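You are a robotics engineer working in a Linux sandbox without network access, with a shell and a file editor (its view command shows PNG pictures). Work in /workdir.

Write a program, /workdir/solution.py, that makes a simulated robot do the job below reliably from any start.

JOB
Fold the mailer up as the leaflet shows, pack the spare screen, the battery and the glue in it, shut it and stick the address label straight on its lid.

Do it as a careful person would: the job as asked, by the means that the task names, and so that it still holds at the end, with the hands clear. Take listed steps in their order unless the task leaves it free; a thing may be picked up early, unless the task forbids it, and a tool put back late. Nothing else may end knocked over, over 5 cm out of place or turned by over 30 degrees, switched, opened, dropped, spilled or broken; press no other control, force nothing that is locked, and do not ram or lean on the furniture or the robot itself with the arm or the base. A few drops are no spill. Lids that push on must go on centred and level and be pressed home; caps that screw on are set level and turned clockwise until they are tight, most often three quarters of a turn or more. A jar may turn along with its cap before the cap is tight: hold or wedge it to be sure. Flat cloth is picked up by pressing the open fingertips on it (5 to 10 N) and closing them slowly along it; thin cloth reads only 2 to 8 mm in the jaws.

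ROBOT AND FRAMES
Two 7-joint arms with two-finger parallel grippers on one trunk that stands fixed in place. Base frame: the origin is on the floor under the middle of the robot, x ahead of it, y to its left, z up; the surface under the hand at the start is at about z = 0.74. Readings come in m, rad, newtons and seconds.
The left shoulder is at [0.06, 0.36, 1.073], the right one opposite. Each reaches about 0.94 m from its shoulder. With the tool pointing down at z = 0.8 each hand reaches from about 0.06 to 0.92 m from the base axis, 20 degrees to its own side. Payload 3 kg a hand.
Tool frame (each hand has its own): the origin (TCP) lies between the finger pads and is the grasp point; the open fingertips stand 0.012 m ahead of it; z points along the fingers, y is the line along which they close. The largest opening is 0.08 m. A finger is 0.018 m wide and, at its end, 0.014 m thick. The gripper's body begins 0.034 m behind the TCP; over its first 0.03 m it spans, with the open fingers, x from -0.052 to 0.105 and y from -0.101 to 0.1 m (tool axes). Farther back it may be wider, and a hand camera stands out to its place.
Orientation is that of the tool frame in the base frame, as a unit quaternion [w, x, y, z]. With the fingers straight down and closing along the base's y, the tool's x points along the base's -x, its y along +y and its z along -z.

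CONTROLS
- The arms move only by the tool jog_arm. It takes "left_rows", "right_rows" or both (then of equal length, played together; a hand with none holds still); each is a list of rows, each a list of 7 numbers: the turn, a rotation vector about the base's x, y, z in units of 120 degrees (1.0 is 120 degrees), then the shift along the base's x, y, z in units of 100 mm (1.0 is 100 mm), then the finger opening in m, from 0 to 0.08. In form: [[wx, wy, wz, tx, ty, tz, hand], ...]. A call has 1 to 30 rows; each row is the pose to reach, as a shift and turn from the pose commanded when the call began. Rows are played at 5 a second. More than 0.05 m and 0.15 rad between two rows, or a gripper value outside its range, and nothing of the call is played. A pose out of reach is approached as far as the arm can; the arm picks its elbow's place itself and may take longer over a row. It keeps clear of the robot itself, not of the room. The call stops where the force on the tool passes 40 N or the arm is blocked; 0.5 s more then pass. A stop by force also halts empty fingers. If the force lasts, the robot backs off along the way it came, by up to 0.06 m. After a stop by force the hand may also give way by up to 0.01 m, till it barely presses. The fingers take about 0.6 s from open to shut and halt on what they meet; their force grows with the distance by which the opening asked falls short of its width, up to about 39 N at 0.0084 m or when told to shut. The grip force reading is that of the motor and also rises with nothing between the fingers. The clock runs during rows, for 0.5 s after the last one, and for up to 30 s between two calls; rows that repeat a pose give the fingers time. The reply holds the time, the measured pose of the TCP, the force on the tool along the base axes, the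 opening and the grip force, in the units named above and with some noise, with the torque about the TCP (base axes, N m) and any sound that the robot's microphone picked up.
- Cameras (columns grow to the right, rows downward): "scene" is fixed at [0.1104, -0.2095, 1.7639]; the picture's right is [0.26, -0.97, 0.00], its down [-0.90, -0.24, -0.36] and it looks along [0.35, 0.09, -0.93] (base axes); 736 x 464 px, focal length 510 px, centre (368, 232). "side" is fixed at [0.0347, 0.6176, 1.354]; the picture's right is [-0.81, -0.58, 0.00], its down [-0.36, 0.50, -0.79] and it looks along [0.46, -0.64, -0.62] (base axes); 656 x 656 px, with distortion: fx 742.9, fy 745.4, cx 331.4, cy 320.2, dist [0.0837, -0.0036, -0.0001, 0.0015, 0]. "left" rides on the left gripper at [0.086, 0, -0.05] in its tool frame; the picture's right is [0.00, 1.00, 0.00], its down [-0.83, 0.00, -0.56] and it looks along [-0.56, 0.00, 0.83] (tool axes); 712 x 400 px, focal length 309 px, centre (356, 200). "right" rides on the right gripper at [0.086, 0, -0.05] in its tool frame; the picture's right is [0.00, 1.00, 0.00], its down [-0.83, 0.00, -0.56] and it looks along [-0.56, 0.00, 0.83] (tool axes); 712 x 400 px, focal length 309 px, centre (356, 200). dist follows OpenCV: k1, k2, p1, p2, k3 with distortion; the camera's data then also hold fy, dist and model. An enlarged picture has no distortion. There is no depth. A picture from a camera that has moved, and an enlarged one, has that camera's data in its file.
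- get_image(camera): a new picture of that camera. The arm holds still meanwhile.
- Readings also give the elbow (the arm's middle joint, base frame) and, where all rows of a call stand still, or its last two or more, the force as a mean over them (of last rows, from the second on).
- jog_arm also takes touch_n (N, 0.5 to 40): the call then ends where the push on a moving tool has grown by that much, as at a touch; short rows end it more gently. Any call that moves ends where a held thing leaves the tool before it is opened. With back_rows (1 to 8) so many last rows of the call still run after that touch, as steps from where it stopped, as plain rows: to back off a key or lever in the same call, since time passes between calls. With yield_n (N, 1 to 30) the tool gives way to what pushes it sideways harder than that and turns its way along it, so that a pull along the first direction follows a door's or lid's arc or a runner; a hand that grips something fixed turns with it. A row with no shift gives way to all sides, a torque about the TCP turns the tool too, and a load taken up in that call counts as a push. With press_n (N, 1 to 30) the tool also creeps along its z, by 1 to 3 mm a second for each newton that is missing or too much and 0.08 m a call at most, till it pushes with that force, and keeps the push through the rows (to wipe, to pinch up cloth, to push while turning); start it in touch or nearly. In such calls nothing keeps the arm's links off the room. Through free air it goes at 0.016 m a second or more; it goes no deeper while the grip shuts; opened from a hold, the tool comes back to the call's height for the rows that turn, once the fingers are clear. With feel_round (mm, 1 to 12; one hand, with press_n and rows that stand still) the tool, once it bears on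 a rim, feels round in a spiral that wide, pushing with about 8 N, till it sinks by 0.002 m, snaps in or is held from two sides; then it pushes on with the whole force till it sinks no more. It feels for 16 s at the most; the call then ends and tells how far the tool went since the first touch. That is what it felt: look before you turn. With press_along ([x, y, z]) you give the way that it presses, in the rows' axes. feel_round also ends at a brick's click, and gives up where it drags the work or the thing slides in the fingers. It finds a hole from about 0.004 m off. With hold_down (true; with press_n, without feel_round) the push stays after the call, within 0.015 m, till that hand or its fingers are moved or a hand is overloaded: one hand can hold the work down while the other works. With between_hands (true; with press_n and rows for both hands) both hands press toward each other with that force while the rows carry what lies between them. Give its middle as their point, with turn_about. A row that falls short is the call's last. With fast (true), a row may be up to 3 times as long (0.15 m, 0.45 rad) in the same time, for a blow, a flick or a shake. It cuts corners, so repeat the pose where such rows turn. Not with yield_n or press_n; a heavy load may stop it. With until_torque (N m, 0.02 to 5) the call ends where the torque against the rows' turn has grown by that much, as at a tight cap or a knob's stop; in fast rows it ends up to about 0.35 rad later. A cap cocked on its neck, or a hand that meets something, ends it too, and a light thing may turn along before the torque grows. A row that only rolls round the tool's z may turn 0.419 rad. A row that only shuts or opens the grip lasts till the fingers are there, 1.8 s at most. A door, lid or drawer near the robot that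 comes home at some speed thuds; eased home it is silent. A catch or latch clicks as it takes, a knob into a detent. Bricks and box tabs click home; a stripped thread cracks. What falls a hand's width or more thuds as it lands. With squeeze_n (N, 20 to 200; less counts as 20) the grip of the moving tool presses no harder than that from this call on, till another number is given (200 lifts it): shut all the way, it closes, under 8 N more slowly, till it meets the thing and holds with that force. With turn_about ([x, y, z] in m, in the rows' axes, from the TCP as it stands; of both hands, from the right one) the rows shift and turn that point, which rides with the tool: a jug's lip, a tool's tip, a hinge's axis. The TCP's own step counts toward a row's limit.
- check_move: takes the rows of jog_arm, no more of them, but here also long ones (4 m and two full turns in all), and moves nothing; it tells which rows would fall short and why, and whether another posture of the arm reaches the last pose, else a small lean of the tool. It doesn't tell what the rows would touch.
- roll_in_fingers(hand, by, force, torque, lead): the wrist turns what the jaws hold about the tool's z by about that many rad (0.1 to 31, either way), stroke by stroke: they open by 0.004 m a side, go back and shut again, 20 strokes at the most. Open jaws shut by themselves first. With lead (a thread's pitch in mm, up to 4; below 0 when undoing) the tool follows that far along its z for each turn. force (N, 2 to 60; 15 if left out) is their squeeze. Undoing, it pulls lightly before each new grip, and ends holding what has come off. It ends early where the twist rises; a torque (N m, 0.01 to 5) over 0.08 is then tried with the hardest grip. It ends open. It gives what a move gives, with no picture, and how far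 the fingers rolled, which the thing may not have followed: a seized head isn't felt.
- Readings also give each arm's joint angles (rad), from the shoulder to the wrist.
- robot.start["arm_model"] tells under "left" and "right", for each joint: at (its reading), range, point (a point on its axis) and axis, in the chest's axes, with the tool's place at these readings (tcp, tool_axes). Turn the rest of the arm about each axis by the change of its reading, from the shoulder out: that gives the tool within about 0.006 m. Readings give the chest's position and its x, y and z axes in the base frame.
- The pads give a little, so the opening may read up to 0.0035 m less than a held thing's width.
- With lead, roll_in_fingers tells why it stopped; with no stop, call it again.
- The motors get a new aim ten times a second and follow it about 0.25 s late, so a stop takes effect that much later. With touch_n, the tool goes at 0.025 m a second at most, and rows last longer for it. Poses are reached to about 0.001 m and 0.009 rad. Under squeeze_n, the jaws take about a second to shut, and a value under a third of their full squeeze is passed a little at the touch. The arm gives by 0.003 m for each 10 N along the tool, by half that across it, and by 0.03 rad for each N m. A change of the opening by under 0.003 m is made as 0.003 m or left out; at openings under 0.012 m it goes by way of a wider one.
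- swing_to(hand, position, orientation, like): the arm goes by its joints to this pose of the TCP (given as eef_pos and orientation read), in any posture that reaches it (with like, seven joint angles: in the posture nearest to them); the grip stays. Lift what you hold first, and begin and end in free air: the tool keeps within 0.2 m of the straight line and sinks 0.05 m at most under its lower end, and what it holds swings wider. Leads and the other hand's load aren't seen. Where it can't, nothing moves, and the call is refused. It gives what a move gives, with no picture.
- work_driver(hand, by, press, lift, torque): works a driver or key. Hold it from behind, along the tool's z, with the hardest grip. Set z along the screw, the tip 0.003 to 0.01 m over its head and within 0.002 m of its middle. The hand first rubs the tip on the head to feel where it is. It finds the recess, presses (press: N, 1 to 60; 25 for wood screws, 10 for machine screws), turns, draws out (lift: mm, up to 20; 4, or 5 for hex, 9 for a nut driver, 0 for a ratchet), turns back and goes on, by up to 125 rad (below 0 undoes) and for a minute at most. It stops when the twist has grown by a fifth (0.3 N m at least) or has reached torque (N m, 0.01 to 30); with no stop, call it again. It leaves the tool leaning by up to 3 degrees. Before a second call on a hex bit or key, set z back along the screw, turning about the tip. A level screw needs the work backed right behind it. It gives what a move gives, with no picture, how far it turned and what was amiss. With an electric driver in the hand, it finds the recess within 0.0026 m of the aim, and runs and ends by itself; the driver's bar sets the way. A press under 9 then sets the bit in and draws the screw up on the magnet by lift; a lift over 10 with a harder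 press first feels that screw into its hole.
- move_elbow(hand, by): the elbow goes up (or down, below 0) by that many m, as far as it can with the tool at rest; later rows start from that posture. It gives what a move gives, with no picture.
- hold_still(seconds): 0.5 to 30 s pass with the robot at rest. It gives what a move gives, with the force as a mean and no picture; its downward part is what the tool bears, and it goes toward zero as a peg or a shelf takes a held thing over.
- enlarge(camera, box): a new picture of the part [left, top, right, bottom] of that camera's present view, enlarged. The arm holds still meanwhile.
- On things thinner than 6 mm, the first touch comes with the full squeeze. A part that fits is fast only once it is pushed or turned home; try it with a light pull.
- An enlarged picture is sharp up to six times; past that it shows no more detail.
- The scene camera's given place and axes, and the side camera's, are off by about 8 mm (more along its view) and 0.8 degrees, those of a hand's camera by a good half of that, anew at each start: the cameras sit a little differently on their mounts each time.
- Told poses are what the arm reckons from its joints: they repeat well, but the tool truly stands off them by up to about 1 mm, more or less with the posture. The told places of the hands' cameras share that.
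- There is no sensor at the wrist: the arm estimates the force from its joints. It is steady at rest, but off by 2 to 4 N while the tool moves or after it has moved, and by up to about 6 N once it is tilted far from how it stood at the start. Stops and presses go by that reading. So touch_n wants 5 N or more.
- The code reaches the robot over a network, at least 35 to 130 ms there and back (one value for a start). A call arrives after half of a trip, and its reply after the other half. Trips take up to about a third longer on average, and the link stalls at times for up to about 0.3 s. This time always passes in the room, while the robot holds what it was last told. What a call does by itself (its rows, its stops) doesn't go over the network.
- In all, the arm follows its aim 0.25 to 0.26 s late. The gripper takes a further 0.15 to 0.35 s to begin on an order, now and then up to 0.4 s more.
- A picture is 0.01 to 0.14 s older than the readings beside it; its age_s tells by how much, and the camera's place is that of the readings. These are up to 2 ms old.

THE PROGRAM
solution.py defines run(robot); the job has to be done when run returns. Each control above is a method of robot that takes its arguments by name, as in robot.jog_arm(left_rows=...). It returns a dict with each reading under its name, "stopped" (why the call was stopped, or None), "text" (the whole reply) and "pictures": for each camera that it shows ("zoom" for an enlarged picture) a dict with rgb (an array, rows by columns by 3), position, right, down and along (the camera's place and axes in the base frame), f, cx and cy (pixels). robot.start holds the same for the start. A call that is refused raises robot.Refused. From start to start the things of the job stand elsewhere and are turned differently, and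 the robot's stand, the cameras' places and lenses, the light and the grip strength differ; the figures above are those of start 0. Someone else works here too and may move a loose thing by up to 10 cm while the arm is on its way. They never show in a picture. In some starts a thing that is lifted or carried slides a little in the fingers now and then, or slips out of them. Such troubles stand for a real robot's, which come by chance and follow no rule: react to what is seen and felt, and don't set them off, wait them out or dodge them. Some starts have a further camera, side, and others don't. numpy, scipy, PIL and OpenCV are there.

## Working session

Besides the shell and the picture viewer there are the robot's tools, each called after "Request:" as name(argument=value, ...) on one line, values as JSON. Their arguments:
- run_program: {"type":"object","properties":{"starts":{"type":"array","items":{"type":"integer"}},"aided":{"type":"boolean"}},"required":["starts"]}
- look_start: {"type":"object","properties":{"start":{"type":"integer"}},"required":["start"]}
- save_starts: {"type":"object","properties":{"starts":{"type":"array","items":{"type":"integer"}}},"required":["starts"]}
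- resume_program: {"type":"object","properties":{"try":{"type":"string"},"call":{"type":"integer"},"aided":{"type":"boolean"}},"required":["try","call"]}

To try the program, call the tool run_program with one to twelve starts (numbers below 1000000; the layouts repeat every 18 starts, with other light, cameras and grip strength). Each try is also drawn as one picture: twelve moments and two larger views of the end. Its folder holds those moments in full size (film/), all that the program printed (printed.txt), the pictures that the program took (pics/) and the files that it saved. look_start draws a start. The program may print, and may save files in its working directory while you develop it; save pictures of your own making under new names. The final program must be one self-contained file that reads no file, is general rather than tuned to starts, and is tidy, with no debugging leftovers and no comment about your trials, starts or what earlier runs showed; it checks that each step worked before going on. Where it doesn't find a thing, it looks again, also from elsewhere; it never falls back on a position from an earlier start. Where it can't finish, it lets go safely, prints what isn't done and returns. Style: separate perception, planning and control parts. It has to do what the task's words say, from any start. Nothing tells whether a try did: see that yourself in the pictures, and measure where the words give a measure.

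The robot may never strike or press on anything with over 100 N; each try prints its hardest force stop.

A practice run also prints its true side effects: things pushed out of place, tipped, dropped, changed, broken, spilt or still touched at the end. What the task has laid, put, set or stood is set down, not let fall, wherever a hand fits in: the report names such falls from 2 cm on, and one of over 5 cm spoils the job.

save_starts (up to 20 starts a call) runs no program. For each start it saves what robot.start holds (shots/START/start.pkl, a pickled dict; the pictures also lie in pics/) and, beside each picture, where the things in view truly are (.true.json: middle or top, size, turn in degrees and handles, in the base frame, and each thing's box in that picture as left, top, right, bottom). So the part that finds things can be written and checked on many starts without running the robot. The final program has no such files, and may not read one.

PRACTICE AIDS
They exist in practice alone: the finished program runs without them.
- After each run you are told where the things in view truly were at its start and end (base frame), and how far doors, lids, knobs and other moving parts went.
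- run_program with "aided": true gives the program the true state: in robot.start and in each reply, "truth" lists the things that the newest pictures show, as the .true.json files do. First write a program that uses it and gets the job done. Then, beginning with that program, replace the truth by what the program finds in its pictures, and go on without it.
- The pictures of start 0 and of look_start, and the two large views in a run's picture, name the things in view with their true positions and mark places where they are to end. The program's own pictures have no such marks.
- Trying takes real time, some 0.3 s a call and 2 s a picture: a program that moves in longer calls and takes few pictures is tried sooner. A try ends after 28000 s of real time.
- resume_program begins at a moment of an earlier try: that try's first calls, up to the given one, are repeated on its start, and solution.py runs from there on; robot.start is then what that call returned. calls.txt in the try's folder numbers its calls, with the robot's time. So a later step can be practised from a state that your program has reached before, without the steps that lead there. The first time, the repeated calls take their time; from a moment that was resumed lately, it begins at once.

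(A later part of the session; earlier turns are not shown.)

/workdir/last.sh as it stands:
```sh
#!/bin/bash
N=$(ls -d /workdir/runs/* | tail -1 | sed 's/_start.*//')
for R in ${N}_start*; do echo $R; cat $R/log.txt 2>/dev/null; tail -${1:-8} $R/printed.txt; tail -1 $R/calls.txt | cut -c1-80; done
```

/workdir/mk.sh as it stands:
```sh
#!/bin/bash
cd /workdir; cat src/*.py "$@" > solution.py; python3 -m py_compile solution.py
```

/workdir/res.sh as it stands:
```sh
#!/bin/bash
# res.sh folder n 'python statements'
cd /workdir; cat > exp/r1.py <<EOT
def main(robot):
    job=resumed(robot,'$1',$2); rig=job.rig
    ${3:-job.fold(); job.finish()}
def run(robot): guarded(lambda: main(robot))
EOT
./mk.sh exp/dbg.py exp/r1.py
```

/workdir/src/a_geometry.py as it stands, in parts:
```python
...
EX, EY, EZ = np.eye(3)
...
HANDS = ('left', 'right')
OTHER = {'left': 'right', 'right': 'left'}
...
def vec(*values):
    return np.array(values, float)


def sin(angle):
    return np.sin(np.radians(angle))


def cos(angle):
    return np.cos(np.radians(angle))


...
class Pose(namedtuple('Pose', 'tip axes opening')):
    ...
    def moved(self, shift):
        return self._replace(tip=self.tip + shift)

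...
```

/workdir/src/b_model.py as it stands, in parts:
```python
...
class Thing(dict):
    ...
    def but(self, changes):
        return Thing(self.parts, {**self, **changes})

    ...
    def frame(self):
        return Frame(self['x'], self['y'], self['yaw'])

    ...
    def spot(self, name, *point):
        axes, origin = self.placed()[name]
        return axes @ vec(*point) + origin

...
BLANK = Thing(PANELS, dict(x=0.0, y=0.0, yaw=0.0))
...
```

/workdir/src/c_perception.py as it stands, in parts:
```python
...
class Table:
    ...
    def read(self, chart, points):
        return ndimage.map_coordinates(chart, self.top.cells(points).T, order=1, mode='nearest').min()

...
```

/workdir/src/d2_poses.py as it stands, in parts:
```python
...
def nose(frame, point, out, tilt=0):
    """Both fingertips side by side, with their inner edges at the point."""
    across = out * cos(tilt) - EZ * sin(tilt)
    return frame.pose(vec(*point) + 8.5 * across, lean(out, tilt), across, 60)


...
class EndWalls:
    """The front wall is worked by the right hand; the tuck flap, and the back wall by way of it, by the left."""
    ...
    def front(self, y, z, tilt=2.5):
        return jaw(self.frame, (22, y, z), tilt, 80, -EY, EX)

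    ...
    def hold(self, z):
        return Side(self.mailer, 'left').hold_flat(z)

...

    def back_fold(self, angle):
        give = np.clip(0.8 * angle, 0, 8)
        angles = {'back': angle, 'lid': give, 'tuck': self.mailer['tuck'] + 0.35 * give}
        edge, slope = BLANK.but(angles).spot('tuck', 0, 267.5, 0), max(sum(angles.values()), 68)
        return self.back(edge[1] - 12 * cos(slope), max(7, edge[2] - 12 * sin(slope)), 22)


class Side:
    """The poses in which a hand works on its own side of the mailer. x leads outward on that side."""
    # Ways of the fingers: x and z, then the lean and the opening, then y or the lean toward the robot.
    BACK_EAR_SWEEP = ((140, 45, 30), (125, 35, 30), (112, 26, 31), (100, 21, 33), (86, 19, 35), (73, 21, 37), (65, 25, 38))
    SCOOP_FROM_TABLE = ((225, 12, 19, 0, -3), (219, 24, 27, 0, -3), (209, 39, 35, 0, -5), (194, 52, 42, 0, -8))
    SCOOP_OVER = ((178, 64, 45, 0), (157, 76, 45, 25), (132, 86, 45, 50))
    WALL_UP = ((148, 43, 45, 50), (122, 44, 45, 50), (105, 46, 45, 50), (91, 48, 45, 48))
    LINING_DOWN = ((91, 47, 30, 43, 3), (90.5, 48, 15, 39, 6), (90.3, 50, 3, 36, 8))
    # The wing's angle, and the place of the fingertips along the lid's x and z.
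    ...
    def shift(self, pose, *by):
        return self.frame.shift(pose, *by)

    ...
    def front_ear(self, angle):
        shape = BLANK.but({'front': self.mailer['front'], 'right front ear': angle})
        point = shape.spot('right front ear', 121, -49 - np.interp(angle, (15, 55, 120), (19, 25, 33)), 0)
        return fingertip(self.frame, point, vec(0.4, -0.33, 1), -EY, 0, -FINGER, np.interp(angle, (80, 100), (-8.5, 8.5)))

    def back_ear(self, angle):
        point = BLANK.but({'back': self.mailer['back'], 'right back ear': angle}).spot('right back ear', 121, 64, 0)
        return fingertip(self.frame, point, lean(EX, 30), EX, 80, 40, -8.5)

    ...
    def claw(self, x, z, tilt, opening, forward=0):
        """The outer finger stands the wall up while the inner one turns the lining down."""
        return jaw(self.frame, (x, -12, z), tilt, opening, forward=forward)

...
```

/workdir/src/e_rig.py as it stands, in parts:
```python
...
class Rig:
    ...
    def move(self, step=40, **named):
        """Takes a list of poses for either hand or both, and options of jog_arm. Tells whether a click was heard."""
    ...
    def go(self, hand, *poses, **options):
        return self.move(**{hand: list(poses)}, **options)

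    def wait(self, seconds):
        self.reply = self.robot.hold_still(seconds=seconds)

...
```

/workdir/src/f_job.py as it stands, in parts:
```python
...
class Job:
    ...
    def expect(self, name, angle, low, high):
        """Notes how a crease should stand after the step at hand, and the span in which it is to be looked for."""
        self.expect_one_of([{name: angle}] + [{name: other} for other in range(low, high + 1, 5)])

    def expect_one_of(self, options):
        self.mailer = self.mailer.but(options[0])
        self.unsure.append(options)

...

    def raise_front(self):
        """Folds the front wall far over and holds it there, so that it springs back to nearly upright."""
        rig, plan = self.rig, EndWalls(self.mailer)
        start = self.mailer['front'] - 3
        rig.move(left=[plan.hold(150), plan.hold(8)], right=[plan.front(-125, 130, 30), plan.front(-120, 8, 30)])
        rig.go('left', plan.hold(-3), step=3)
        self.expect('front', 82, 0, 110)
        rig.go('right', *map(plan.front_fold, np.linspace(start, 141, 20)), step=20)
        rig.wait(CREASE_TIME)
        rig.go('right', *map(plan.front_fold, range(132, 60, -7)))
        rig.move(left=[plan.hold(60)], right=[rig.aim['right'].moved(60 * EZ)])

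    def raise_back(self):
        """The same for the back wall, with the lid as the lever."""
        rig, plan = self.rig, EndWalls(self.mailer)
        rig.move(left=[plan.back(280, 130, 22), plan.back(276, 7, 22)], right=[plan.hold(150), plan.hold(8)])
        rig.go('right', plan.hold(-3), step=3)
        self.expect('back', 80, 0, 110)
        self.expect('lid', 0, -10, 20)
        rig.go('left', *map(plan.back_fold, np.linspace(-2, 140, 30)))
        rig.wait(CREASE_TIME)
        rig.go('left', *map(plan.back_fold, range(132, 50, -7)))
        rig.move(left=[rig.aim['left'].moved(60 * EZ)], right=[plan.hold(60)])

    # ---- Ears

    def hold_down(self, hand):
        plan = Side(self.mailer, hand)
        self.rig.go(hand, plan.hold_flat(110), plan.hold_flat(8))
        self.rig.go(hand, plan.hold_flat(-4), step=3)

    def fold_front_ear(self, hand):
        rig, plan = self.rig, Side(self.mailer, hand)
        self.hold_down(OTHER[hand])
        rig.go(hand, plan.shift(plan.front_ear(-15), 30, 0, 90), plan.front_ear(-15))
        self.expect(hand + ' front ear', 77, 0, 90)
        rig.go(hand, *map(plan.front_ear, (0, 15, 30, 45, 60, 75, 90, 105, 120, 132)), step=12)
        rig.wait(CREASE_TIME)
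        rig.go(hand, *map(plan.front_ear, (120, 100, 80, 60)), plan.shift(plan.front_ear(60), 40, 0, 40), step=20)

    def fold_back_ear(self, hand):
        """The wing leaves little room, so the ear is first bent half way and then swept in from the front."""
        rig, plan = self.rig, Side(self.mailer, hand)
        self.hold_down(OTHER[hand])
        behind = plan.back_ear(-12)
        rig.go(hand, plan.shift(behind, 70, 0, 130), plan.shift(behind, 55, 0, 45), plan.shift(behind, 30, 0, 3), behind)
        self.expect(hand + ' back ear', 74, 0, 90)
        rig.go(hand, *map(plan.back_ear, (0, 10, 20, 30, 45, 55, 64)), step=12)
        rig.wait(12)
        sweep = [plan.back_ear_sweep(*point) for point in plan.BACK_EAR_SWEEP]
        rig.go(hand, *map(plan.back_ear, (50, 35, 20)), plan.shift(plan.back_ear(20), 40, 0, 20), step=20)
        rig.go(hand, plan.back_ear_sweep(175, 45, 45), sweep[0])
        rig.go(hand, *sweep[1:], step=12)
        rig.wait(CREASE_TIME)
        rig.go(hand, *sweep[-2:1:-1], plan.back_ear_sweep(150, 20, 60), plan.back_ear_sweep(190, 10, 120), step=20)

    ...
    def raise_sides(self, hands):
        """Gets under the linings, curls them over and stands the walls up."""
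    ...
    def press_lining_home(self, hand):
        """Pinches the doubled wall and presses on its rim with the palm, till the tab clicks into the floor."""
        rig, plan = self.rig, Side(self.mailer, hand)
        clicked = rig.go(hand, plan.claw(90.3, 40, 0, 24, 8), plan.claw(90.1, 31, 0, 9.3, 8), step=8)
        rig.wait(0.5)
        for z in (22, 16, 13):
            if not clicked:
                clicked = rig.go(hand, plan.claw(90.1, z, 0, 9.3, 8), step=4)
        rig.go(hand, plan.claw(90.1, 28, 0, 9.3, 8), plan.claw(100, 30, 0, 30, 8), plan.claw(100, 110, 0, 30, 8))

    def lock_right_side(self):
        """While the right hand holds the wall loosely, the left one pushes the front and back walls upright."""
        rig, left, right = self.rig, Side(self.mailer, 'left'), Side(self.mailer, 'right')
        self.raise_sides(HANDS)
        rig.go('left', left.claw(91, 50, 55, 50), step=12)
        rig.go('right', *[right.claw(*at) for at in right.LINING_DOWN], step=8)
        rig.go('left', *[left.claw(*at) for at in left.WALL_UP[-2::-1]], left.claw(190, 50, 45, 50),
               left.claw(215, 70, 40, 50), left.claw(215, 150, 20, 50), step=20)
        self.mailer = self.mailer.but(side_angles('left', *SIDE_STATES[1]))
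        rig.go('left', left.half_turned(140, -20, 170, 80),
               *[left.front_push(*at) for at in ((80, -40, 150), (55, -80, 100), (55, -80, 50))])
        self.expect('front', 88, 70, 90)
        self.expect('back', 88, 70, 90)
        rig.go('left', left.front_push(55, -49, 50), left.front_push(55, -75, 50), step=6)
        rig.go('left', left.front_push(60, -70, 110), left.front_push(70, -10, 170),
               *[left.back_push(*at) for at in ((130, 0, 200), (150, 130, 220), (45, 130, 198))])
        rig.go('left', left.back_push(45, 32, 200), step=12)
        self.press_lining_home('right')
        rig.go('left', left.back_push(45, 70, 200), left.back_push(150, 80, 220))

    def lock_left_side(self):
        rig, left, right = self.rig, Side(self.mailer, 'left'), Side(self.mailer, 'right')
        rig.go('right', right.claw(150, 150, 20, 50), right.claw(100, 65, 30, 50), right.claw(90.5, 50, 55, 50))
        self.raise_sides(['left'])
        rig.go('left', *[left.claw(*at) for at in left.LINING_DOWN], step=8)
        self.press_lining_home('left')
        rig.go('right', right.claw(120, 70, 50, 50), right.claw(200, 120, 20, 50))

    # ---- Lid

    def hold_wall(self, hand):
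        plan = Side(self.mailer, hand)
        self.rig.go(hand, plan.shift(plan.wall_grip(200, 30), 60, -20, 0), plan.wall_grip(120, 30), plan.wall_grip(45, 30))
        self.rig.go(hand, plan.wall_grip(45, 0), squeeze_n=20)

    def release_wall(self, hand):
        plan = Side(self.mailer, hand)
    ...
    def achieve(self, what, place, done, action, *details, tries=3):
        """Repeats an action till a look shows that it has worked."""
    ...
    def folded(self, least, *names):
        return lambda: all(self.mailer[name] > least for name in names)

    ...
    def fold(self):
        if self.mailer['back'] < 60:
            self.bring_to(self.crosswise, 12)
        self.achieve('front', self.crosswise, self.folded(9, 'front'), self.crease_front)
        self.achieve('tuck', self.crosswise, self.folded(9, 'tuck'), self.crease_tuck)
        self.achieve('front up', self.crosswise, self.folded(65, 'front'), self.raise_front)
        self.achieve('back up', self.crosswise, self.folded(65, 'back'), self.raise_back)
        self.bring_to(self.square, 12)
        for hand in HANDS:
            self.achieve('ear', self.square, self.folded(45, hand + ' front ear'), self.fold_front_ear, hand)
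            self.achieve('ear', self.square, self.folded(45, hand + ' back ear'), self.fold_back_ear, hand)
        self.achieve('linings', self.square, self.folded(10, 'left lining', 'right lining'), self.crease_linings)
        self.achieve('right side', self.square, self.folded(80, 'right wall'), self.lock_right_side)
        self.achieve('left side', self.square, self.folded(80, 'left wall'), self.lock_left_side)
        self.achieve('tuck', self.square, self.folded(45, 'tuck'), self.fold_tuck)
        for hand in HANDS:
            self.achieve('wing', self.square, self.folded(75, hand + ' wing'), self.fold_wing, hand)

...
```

```bash
cd /workdir; python3 - <<'EOF'
s=open('src/d2_poses.py').read()
a=s.index("    def back_fold(self, angle):"); b=s.index("class Side:")
s=s[:a]+'''    def back_fold(self, angle):
        give = np.clip(0.8 * angle, 0, 8)
        angles = {'back': angle, 'lid': give, 'tuck': self.mailer['tuck'] + 0.35 * give}
        edge, slope = BLANK.but(angles).spot('tuck', 0, 267.5, 0), max(sum(angles.values()), 68)
        return nose(self.frame, (0, edge[1] - 12 * cos(slope), max(8, edge[2] - 12 * sin(slope))), EY, 22)

    def wall_push(self, wall, angle, radius=55):
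        """On the outer face of the front or back wall."""
        out, tilt = (EY, 22) if wall == 'back' else (-EY, 28)
        return nose(self.frame, BLANK.but({wall: angle}).spot(wall, *(49 + radius) * out), out, tilt)


'''+s[b:]
open('src/d2_poses.py','w').write(s)
s=open('src/f_job.py').read()
a=s.index("    def raise_front(self):"); b=s.index("    # ---- Ears")
s=s[:a]+'''    def raise_front(self):
        """Stands the front wall part way up, low enough for the lid to pass over it."""
        rig, plan = self.rig, EndWalls(self.mailer)
        start = self.mailer['front'] - 3
        rig.move(left=[plan.hold(150), plan.hold(8)], right=[plan.front(-125, 130, 30), plan.front(-120, 8, 30)])
        rig.go('left', plan.hold(-5), step=3)
        self.expect('front', 62, 0, 90)
        rig.go('right', *map(plan.front_fold, np.linspace(start, 112, 16)), step=20)
        rig.wait(8)
        rig.go('right', *map(plan.front_fold, range(105, 45, -7)))
        rig.move(left=[plan.hold(60)], right=[rig.aim['right'].moved(60 * EZ)])

    def press_wall_down(self, hand, wall):
        """Card springs back by two fifths, so a wall that is to stand upright is pressed nearly flat."""
        plan = EndWalls(self.mailer)
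        self.expect(wall, 97, 50, 110)
        self.expect_one_of([{f'{side} {wall} ear': -angle for side in HANDS} for angle in (38, 20, 0)])
        for angle, seconds in ((150, 3), (158, 3), (166, 12)):
            self.rig.go(hand, plan.wall_push(wall, angle), step=2)
            self.rig.wait(seconds)

    def fold_back(self):
        """Swings the back wall over with the lid as the lever, then slides down the lid to press on the wall."""
        rig, plan = self.rig, EndWalls(self.mailer)
        start = self.mailer['back'] - 2
        outside = plan.back_fold(start).moved(plan.frame.axes @ vec(0, 15, 0))
        rig.move(left=[outside.moved(100 * EZ), outside], right=[plan.hold(150), plan.hold(8)])
        rig.go('right', plan.hold(-5), step=3)
        self.expect('back', 97, 0, 110)
        self.expect('lid', 3, -10, 20)
        rig.go('left', *map(plan.back_fold, np.linspace(start, 118, 22)))
        rig.go('left', *[plan.wall_push('back', 128, radius) for radius in (150, 100, 55)], step=15)
        self.press_wall_down('left', 'back')
        rig.go('left', *[plan.wall_push('back', *at) for at in ((145,), (120,), (118, 100), (116, 150))],
               *map(plan.back_fold, (110, 95, 80)), step=20)
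        rig.move(left=[plan.back_fold(80).moved(plan.frame.axes @ vec(0, 60, 40))], right=[plan.hold(60)])

    def fold_front(self):
        rig, plan = self.rig, EndWalls(self.mailer)
        start = min(self.mailer['front'], 80) - 12
        outside = plan.wall_push('front', start)
        rig.move(left=[plan.hold(260), plan.hold(8)], right=[outside.moved(100 * EZ), outside])
        rig.go('left', plan.hold(-5), step=3)
        rig.go('right', *[plan.wall_push('front', angle) for angle in np.linspace(start, 135, 14)])
        self.press_wall_down('right', 'front')
        rig.go('right', *[plan.wall_push('front', angle) for angle in range(155, 70, -10)])
        rig.move(left=[plan.hold(60)], right=[rig.aim['right'].moved(60 * EZ)])

'''+s[b:]
s=s.replace('''        self.achieve('front up', self.crosswise, self.folded(65, 'front'), self.raise_front)
        self.achieve('back up', self.crosswise, self.folded(65, 'back'), self.raise_back)
''','''        self.achieve('front up', self.crosswise, self.folded(45, 'front'), self.raise_front)
        self.achieve('back up', self.crosswise, self.folded(90, 'back'), self.fold_back)
        self.achieve('front up', self.crosswise, self.folded(90, 'front'), self.fold_front)
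''')
s=s.replace('''rig.go(hand, plan.shift(plan.front_ear(-15), 30, 0, 90), plan.front_ear(-15))
        self.expect(hand + ' front ear', 77, 0, 90)
        rig.go(hand, *map(plan.front_ear, (0, 15, 30, 45, 60, 75, 90, 105, 120, 132)), step=12)''','''start = min(self.mailer[hand + ' front ear'], 20) - 20
        rig.go(hand, plan.shift(plan.front_ear(start), 0, -20, 90), plan.front_ear(start))
        self.expect(hand + ' front ear', 77, -40, 95)
        rig.go(hand, *map(plan.front_ear, np.linspace(start, 132, 14)), step=12)''')
s=s.replace('''        behind = plan.back_ear(-12)
''','''        start = min(self.mailer[hand + ' back ear'], 10) - 15
        behind = plan.back_ear(start)
''').replace('''        self.expect(hand + ' back ear', 74, 0, 90)
        rig.go(hand, *map(plan.back_ear, (0, 10, 20, 30, 45, 55, 64)), step=12)''','''        self.expect(hand + ' back ear', 74, -40, 95)
        rig.go(hand, *map(plan.back_ear, np.linspace(start, 64, 12)), step=12)''')
a=s.index("    def lock_right_side(self):"); b=s.index("    # ---- Lid")
s=s[:a]+'''    def lock_sides(self):
        """One hand after the other rolls its lining down, while the other hand backs the mailer up."""
        rig = self.rig
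        plans = {hand: Side(self.mailer, hand) for hand in HANDS}
        self.raise_sides(HANDS)
        for hand in ('right', 'left'):
            plan, other = plans[hand], plans[OTHER[hand]]
            rig.go(OTHER[hand], *[other.claw(100, 60, 30, 50, 4)] * (hand == 'left'), other.claw(91, 50, 55, 50), step=12)
            rig.go(hand, *[plan.claw(*at) for at in (plan.WALL_UP[-1], *plan.LINING_DOWN)], step=8)
            self.press_lining_home(hand)
        rig.move(left=[plans['left'].claw(100, 110, 0, 30, 8)], right=[other.claw(120, 70, 50, 50), other.claw(200, 120, 20, 50)])

'''+s[b:]
s=s.replace("plan.claw(100, 30, 0, 30, 8), plan.claw(100, 110, 0, 30, 8))","plan.claw(100, 30, 0, 30, 8), plan.claw(100, 60, 0, 50, 8))")
s=s.replace('''        self.achieve('right side', self.square, self.folded(80, 'right wall'), self.lock_right_side)
        self.achieve('left side', self.square, self.folded(80, 'left wall'), self.lock_left_side)
''','''        self.achieve('sides', self.square, self.folded(80, 'left wall', 'right wall'), self.lock_sides)
''')
open('src/f_job.py','w').write(s)
EOF
./res.sh 099_start14 70 "traced(job); job.raise_front(); job.look(); job.fold_back(); job.look(); job.fold_front(); job.look(); job.bring_to(job.square,12); job.fold_front_ear('left'); job.look(); job.fold_back_ear('left'); job.look()"
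```

```text
(no output)
```

Request:
resume_program(try="099_start14", call=70, aided=true)

```text
start 14: the program ran to its end; ended at 216 s after 28 calls; force stops 1, the hardest at 40 N; side effects: order mailer front is still touched; order mailer left inner is still touched; picture: runs/105_start14/film.png
truly, at the start (base frame, m): mailer middle [0.449, 0.106, 0.741], turned -86.0 degrees; spare screen middle [0.583, 0.398, 0.748], turned -55.0 degrees; mailer inside top [0.453, 0.106, 0.743], turned -86.0 degrees; battery middle [0.48, 0.523, 0.748], turned -6.0 degrees; glue middle [0.7, 0.265, 0.749], turned -145.0 degrees; address label middle [0.588, -0.326, 0.815], turned -82.0 degrees; mailer left inner wall middle [0.435, 0.297, 0.741], turned to -0.0 degrees (shut 90.0, open 0.0); label feeder middle [0.628, -0.32, 0.777], turned -82.0 degrees; mailer right lid wing middle [0.616, 0.017, 0.741], turned to 0.0 degrees (shut 90.0, open 0.0); mailer left wall top middle [0.437, 0.262, 0.741], turned to -0.0 degrees (shut 90.0, open 0.0); mailer right back ear middle [0.536, 0.005, 0.741], turned to 0.0 degrees (shut 90.0, open 0.0); mailer left outer wall middle [0.44, 0.226, 0.741], turned to -0.0 degrees (shut 90.0, open 0.0); mailer right inner wall middle [0.463, -0.086, 0.741], turned to -0.0 degrees (shut 90.0, open 0.0); mailer left back ear middle [0.521, 0.217, 0.741], turned to 0.0 degrees (shut 90.0, open 0.0); mailer right wall top middle [0.46, -0.051, 0.741], turned to -0.0 degrees (shut 90.0, open 0.0); mailer right outer wall middle [0.457, -0.015, 0.741], turned to -0.0 degrees (shut 90.0, open 0.0)
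truly, at the end (base frame, m): mailer middle [0.569, 0.07, 0.741], turned 7.0 degrees; spare screen middle [0.58, 0.66, 0.748], turned 0.0 degrees; mailer inside top [0.568, 0.074, 0.743], turned 7.0 degrees; battery middle [0.48, 0.523, 0.748], turned -6.0 degrees; glue middle [0.442, 0.66, 0.749], turned 0.0 degrees; address label middle [0.588, -0.326, 0.815], turned -82.0 degrees; mailer left inner wall middle [0.378, 0.048, 0.741], turned to 0.1 degrees (shut 90.0, open 0.0); mailer left wall top middle [0.413, 0.052, 0.741], turned to -0.1 degrees (shut 90.0, open 0.0); mailer front wall middle [0.575, 0.014, 0.773], turned to 76.8 degrees (shut 90.0, open 0.0); mailer left outer wall middle [0.448, 0.056, 0.742], turned to 0.0 degrees (shut 90.0, open 0.0); mailer left front ear middle [0.469, 0.002, 0.772], turned to 0.2 degrees (shut 90.0, open 0.0); mailer left back ear middle [0.461, 0.119, 0.773], turned to -38.9 degrees (shut 90.0, open 0.0); mailer right front ear middle [0.681, 0.027, 0.772], turned to 0.1 degrees (shut 90.0, open 0.0); mailer lid middle [0.564, 0.11, 0.854], turned to 3.8 degrees (shut 90.0, open 0.0); mailer back wall middle [0.563, 0.117, 0.774], turned to 93.1 degrees (shut 90.0, open 0.0); mailer left lid wing middle [0.464, 0.098, 0.853], turned to 0.3 degrees (shut 90.0, open 0.0)
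truly, parts that move: mailer left inner wall turns from 90 (shut) to 0 (open) degrees: -0 at the start, -0.6 to 0.1 on the way, 0.1 at the end; mailer right lid wing turns from 90 (shut) to 0 (open) degrees: 0 at the start, 0 to 0 on the way, 0 at the end; mailer left wall top turns from 90 (shut) to 0 (open) degrees: -0 at the start, -0.7 to -0 on the way, -0.1 at the end; mailer right back ear turns from 90 (shut) to 0 (open) degrees: 0 at the start, -69.3 to 0 on the way, -39 at the end; mailer left outer wall turns from 90 (shut) to 0 (open) degrees: -0 at the start, -0.3 to 0.4 on the way, 0 at the end; mailer right inner wall turns from 90 (shut) to 0 (open) degrees: -0 at the start, -0 to -0 on the way, -0 at the end; mailer left back ear turns from 90 (shut) to 0 (open) degrees: 0 at the start, -69.3 to 0.5 on the way, -38.9 at the end; mailer right wall top turns from 90 (shut) to 0 (open) degrees: -0 at the start, -0 to -0 on the way, -0 at the end
```

```bash
cd /workdir; ./last.sh 3 | sed -E 's/ [lr]e\[[^]]*\]F/ F/g; s/\. +/ /g; s/\[ +/[/g; s/\.\]/]/g'
```

```text
/workdir/runs/105_start14
#71 raise_front
#72 l[186 -0 10] r[-22 -85 28] box[-0 0 2]y0t0 F=17 
#73 l[186 -0 -3] F[-0 6 26] box[-0 0 2]y0t0 F=17 
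#74 r[-22 7 65] F[0 5 26] F[-0 -5 2] box[-0 2 2]y1t0 F=108 
#76 r[-22 -51 57] F[-0 5 26] box[-0 2 2]y0t0 F=63 
#77 l[186 -0 62] r[-22 -51 117] box[-0 2 2]y0t0 F=63 
#78 l[7 215 300] r[7 -135 300] box[-0 2 2]y0t0 T=14 F=63 
#80 look 570,21,-2 s0.71 err 1,-1,0 F=64(63) |F27
#80 fold_back
#81 l[0 285 5] r[-186 -0 10] F[-2 2 1] box[-1 1 2]y-0t0 T=14 F=63 
#82 r[-186 -0 -3] F[-2 2 1] F[-3 -6 21] box[-1 1 2]y-0t0 T=14 F=63 
#83 l[0 -66 161] F[-2 2 3] F[-3 -5 21] box[-1 -0 2]y-0t0 T=19 F=63 LID=12 
#84 l[-0 24 43] F[-3 1 4] F[-2 -5 22] box[-1 -0 1]y-0t0 F=63 LID=3 B=127 
#84 press_wall_down left back
#85 l[-0 10 27] F[-6 9 14] F[-2 -4 20] box[-1 -1 1]y-0t0 F=63 LID=3 B=142 Lbe=-10 Rbe=-10 
#87 l[-0 6 20] F[-9 9 19] F[-2 -4 20] box[-1 -1 1]y-0t0 F=63 LID=3 B=148 Lbe=-26 Rbe=-26 
#89 l[0 4 13] F[-7 7 21] F[-2 -4 20] box[-1 -1 1]y-0t0 F=57 LID=2 B=155 Lbe=-51 Rbe=-51 
#91 l[-0 60 202] F[-3 2 2] F[-2 -4 21] box[-1 -1 2]y-0t0 T=13 LID=4 B=98 Lbe=-39 
#92 l[-0 120 242] r[-186 -0 62] box[-1 -1 2]y-0t0 T=13 LID=4 B=98 Lbe=-39 
#93 l[6 215 300] r[6 -135 300] box[-1 -1 2]y-0t0 T=13 F=51 LID=4 B=98 Lbe=-39 Rbe=-39 
#95 look 570,20,-2 s0.55 err 1,0,-0 F=65(51) B=99(98) LID=4(4) Lbe=-40(-39) Rbe=-41(-39) |F24
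#95 fold_front
#96 l[186 -0 10] r[-0 -91 41] box[-0 13 4]y0t3 F=41 LID=4 B=96 Lbe=-39 
#97 l[186 -0 -3] F[-3 4 25] box[-0 13 2]y0t0 F=40 LID=4 B=96 Lbe=-39 
  #98 STOP stopped in row 14 (right hand): the force on the tool passed its limit at 40 N (the readings are from after the stop); the command
#98 r[-0 -19 37] F[-1 0 5] F[-1 -4 2] box[-3 50 1]y9t0 F=77 LID=4 B=93 Lbe=-39 
TROUBLE a move was stopped: stopped in row 14 (right hand): the force on the tool passed its limit at 40 N (the readings are from after the stop); the commanded pose is now the measured one
98 216.5 s jog_arm
```

```bash
cd /workdir; ls; wc -l src/*.py exp/dbg.py; cat mk.sh res.sh last.sh
```

```text
__pycache__
cls.py
col.py
dev
exp
geo.py
last.sh
ld.py
lds.py
mk.sh
mont.py
off.py
pics
rect.py
res.sh
runs
shots
solution.py
src
start0
survey.py
t1.py
t2.py
tab.py
top.py
  112 src/a_geometry.py
  111 src/b_model.py
  324 src/c_perception.py
  129 src/d1_layout.py
  207 src/d2_poses.py
   87 src/e_rig.py
  448 src/f_job.py
   97 exp/dbg.py
 1515 total
#!/bin/bash
cd /workdir; cat src/*.py "$@" > solution.py; python3 -m py_compile solution.py
#!/bin/bash
# res.sh folder n 'python statements'
cd /workdir; cat > exp/r1.py <<EOT
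def main(robot):
    job=resumed(robot,'$1',$2); rig=job.rig
    ${3:-job.fold(); job.finish()}
def run(robot): guarded(lambda: main(robot))
EOT
./mk.sh exp/dbg.py exp/r1.py
#!/bin/bash
N=$(ls -d /workdir/runs/* | tail -1 | sed 's/_start.*//')
for R in ${N}_start*; do echo $R; cat $R/log.txt 2>/dev/null; tail -${1:-8} $R/printed.txt; tail -1 $R/calls.txt | cut -c1-80; done
```

```bash
cd /workdir; cat src/a_geometry.py src/b_model.py
```

```text
"""Folds a mailer from its flat blank, packs it, shuts it and sticks the address label on its lid.

Lengths are in mm and angles in degrees. The world frame is the robot's base frame, raised to the table top.
The mailer's frame lies in the middle of its floor, with x toward its right wall and y toward its back wall.
"""
import itertools
from collections import namedtuple

import cv2
import numpy as np
from scipy import ndimage, stats
from scipy.spatial.transform import Rotation

# ======================================================================================================
# Geometry
# ======================================================================================================

EX, EY, EZ = np.eye(3)
TABLE_TOP = np.array([0.0, 0.0, 0.74])
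HANDS = ('left', 'right')
OTHER = {'left': 'right', 'right': 'left'}
SIGN = {'left': -1, 'right': 1}


class Trouble(Exception):
    """A step has gone wrong."""


def vec(*values):
    return np.array(values, float)


def sin(angle):
    return np.sin(np.radians(angle))


def cos(angle):
    return np.cos(np.radians(angle))


def norm(v):
    return float(np.linalg.norm(v))


def unit(v):
    return np.asarray(v, float) / norm(v)


def wrap(angle, period=360):
    return (angle + period / 2) % period - period / 2


def turn(axis, angle=1.0):
    """The rotation by angle * |axis| about axis."""
    return cv2.Rodrigues(np.radians(angle * np.asarray(axis, float)))[0]


def turn_between(a, b):
    """The rotation vector that takes the axes a to the axes b."""
    return np.degrees(Rotation.from_matrix(b @ a.T).as_rotvec())


def heading(angle):
    return vec(cos(angle), sin(angle), 0)


def lean(toward, angle):
    return EZ * cos(angle) + unit(toward) * sin(angle)


def rectangle(x0, x1, y0, y1):
    return [(x0, y0), (x1, y0), (x1, y1), (x0, y1)]


class Pose(namedtuple('Pose', 'tip axes opening')):
    """A hand in the world: the point between its fingertips, its tool axes and its opening."""

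    def moved(self, shift):
        return self._replace(tip=self.tip + shift)

    def opened(self, opening):
        return self._replace(opening=opening)


class Frame:
    """An upright frame on the table. Mirrored in x, it lets one routine serve either side of the mailer."""

    def __init__(self, x=0.0, y=0.0, yaw=0.0, mirror=1):
        self.origin, self.yaw = vec(x, y, 0), yaw
        self.axes = turn(EZ, yaw) @ np.diag([mirror, 1.0, 1.0])

    def side(self, hand):
        return Frame(*self.origin[:2], self.yaw, SIGN[hand])

    def point(self, p):
        return np.asarray(p, float) @ self.axes.T + self.origin

    def local(self, p):
        return (np.asarray(p, float) - self.origin) @ self.axes

    def pose(self, tip, up, camera, opening):
        """up leads from the fingertips to the wrist, camera to the side on which the hand's camera rides."""
        z = -self.axes @ unit(up)
        x = self.axes @ camera
        x = unit(x - z * (x @ z))
        return Pose(self.point(tip), np.c_[x, np.cross(z, x), z], opening)

    def shift(self, pose, *by):
        return pose.moved(self.axes @ vec(*by))


WORLD = Frame()


# ======================================================================================================
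# Models of the things
# ======================================================================================================

class Part:
    """An upright prism. A panel of the mailer also hangs from a parent, by a crease through a point along an axis."""

    def __init__(self, corners, height, parent=None, crease=None, axis=None):
        self.corners, self.height = np.array(corners, float), height
        self.parent, self.crease, self.axis = parent, crease, axis
        points, tangents = [], []
        for a, b in zip(self.corners, np.roll(self.corners, -1, axis=0)):
            count = int(norm(b - a) / 6) + 1
            points += [a + (b - a) * (k + 0.5) / count for k in range(count)]
            tangents += [unit(b - a)] * count
        self.edge, self.tangent = np.pad(points, ((0, 0), (0, 1))), np.pad(tangents, ((0, 0), (0, 1)))
        self.solid = np.array([(x, y, z) for z in (0, height) for x, y in self.corners])


CARD = 3.0


def blank_panels():
    def panel(corners, parent, crease, axis, flip=(1, 1)):
        return Part(np.array(corners) * flip, CARD, parent, vec(*crease, CARD / 2), vec(*axis, 0))

    panels = {
        'floor': Part(rectangle(-88, 88, -49, 49), CARD),
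        'front': panel(rectangle(-86.5, 86.5, -113, -49), 'floor', (0, -49), (-1, 0)),
        'back': panel(rectangle(-86.5, 86.5, 49, 114), 'floor', (0, 49), (1, 0)),
        'lid': panel(rectangle(-78.5, 78.5, 114, 208.5), 'back', (0, 114), (1, 0)),
        'tuck': panel([(-73, 208.5), (73, 208.5), (73, 248), (67, 261), (52, 267.5), (-52, 267.5), (-67, 261),
                       (-73, 248)], 'lid', (0, 208.5), (1, 0))}
    ear = [(85, 52.6), (126, 52.6), (130, 57), (130, 97), (106, 112), (85, 113)]
    lining = [(160.1, -47), (222.5, -43), (222.5, -9.5), (225.5, -9.5), (225.5, 9.5), (222.5, 9.5), (222.5, 43),
              (160.1, 47)]
    wing = [(77, 118), (90, 120), (105, 129), (120, 142), (134, 158), (134, 184), (77, 204)]
    for side, s in SIGN.items():
        for name, corners, parent, x, flip_y in (
                ('wall', rectangle(88.4, 153.1, -50.5, 50.5), 'floor', 88.4, 1),
                ('rim', rectangle(153.1, 160.1, -47.5, 47.5), side + ' wall', 153.1, 1),
                ('lining', lining, side + ' rim', 160.1, 1),
                ('front ear', ear, 'front', 85, -1),
                ('back ear', ear, 'back', 85, 1),
                ('wing', wing, 'lid', 77, 1)):
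            panels[f'{side} {name}'] = panel(corners, parent, (x * s, 0), (0, -s), (s, flip_y))
    return panels


class Thing(dict):
    """Where a thing lies: its x, y, yaw and perhaps z, and the angles of its creases under the panels' names."""

    def __init__(self, parts, state):
        super().__init__({name: 0.0 for name, part in parts.items() if part.parent}, **state)
        self.parts = parts

    def but(self, changes):
        return Thing(self.parts, {**self, **changes})

    @property
    def frame(self):
        return Frame(self['x'], self['y'], self['yaw'])

    def placed(self):
        """The axes and the origin of every part, in the world."""
        places = {}
        for name, part in self.parts.items():
            if part.parent is None:
                places[name] = turn(EZ, self['yaw']), vec(self['x'], self['y'], self.get('z', 0))
            else:
                axes, origin = places[part.parent]
                folded = axes @ turn(part.axis, self[name])
                places[name] = folded, origin + (axes - folded) @ part.crease
        return places

    def spot(self, name, *point):
        axes, origin = self.placed()[name]
        return axes @ vec(*point) + origin

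    def solids(self):
        return [self.parts[name].solid @ axes.T + origin for name, (axes, origin) in self.placed().items()]

    def outline(self):
        return np.vstack([self.parts[name].edge @ axes.T + origin for name, (axes, origin) in self.placed().items()])


def block(length, width, height, y=0.0):
    return {'body': Part(rectangle(-length / 2, length / 2, y - width / 2, y + width / 2), height)}


def fingers(hand):
    """The corners of two solids that amply hold the fingers of a hand."""
    corners = np.array([(x, hand.opening / 2 + y, z) for x in (-14, 14) for y, z in ((-4, 4), (19, 4), (-4, -46), (34, -46))])
    return [hand.tip + (corners * (1, side, 1)) @ hand.axes.T for side in (1, -1)]


def side_angles(side, wall, rim, lining):
    return {side + ' wall': wall, side + ' rim': rim, side + ' lining': lining}


# A side wall is locked, or it has sprung back from there, or it has hardly been lifted.
SIDE_STATES = ((90, 90, 90), (43, 25, 45), (70, 60, 60), (20, 15, 35), (2, 5, 20))
PANELS = blank_panels()
BLANK = Thing(PANELS, dict(x=0.0, y=0.0, yaw=0.0))
ITEM_SIZES = {'spare screen': (132, 58, 16), 'battery': (85, 48, 16), 'glue': (115, 24, 18)}
ITEM_COLOURS = {'spare screen': 'orange', 'battery': 'blue', 'glue': 'white'}
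LABEL = block(60, 85, 0)
FEEDER_HEIGHT = 75
FEEDER = block(120, 118, FEEDER_HEIGHT, y=40)
```

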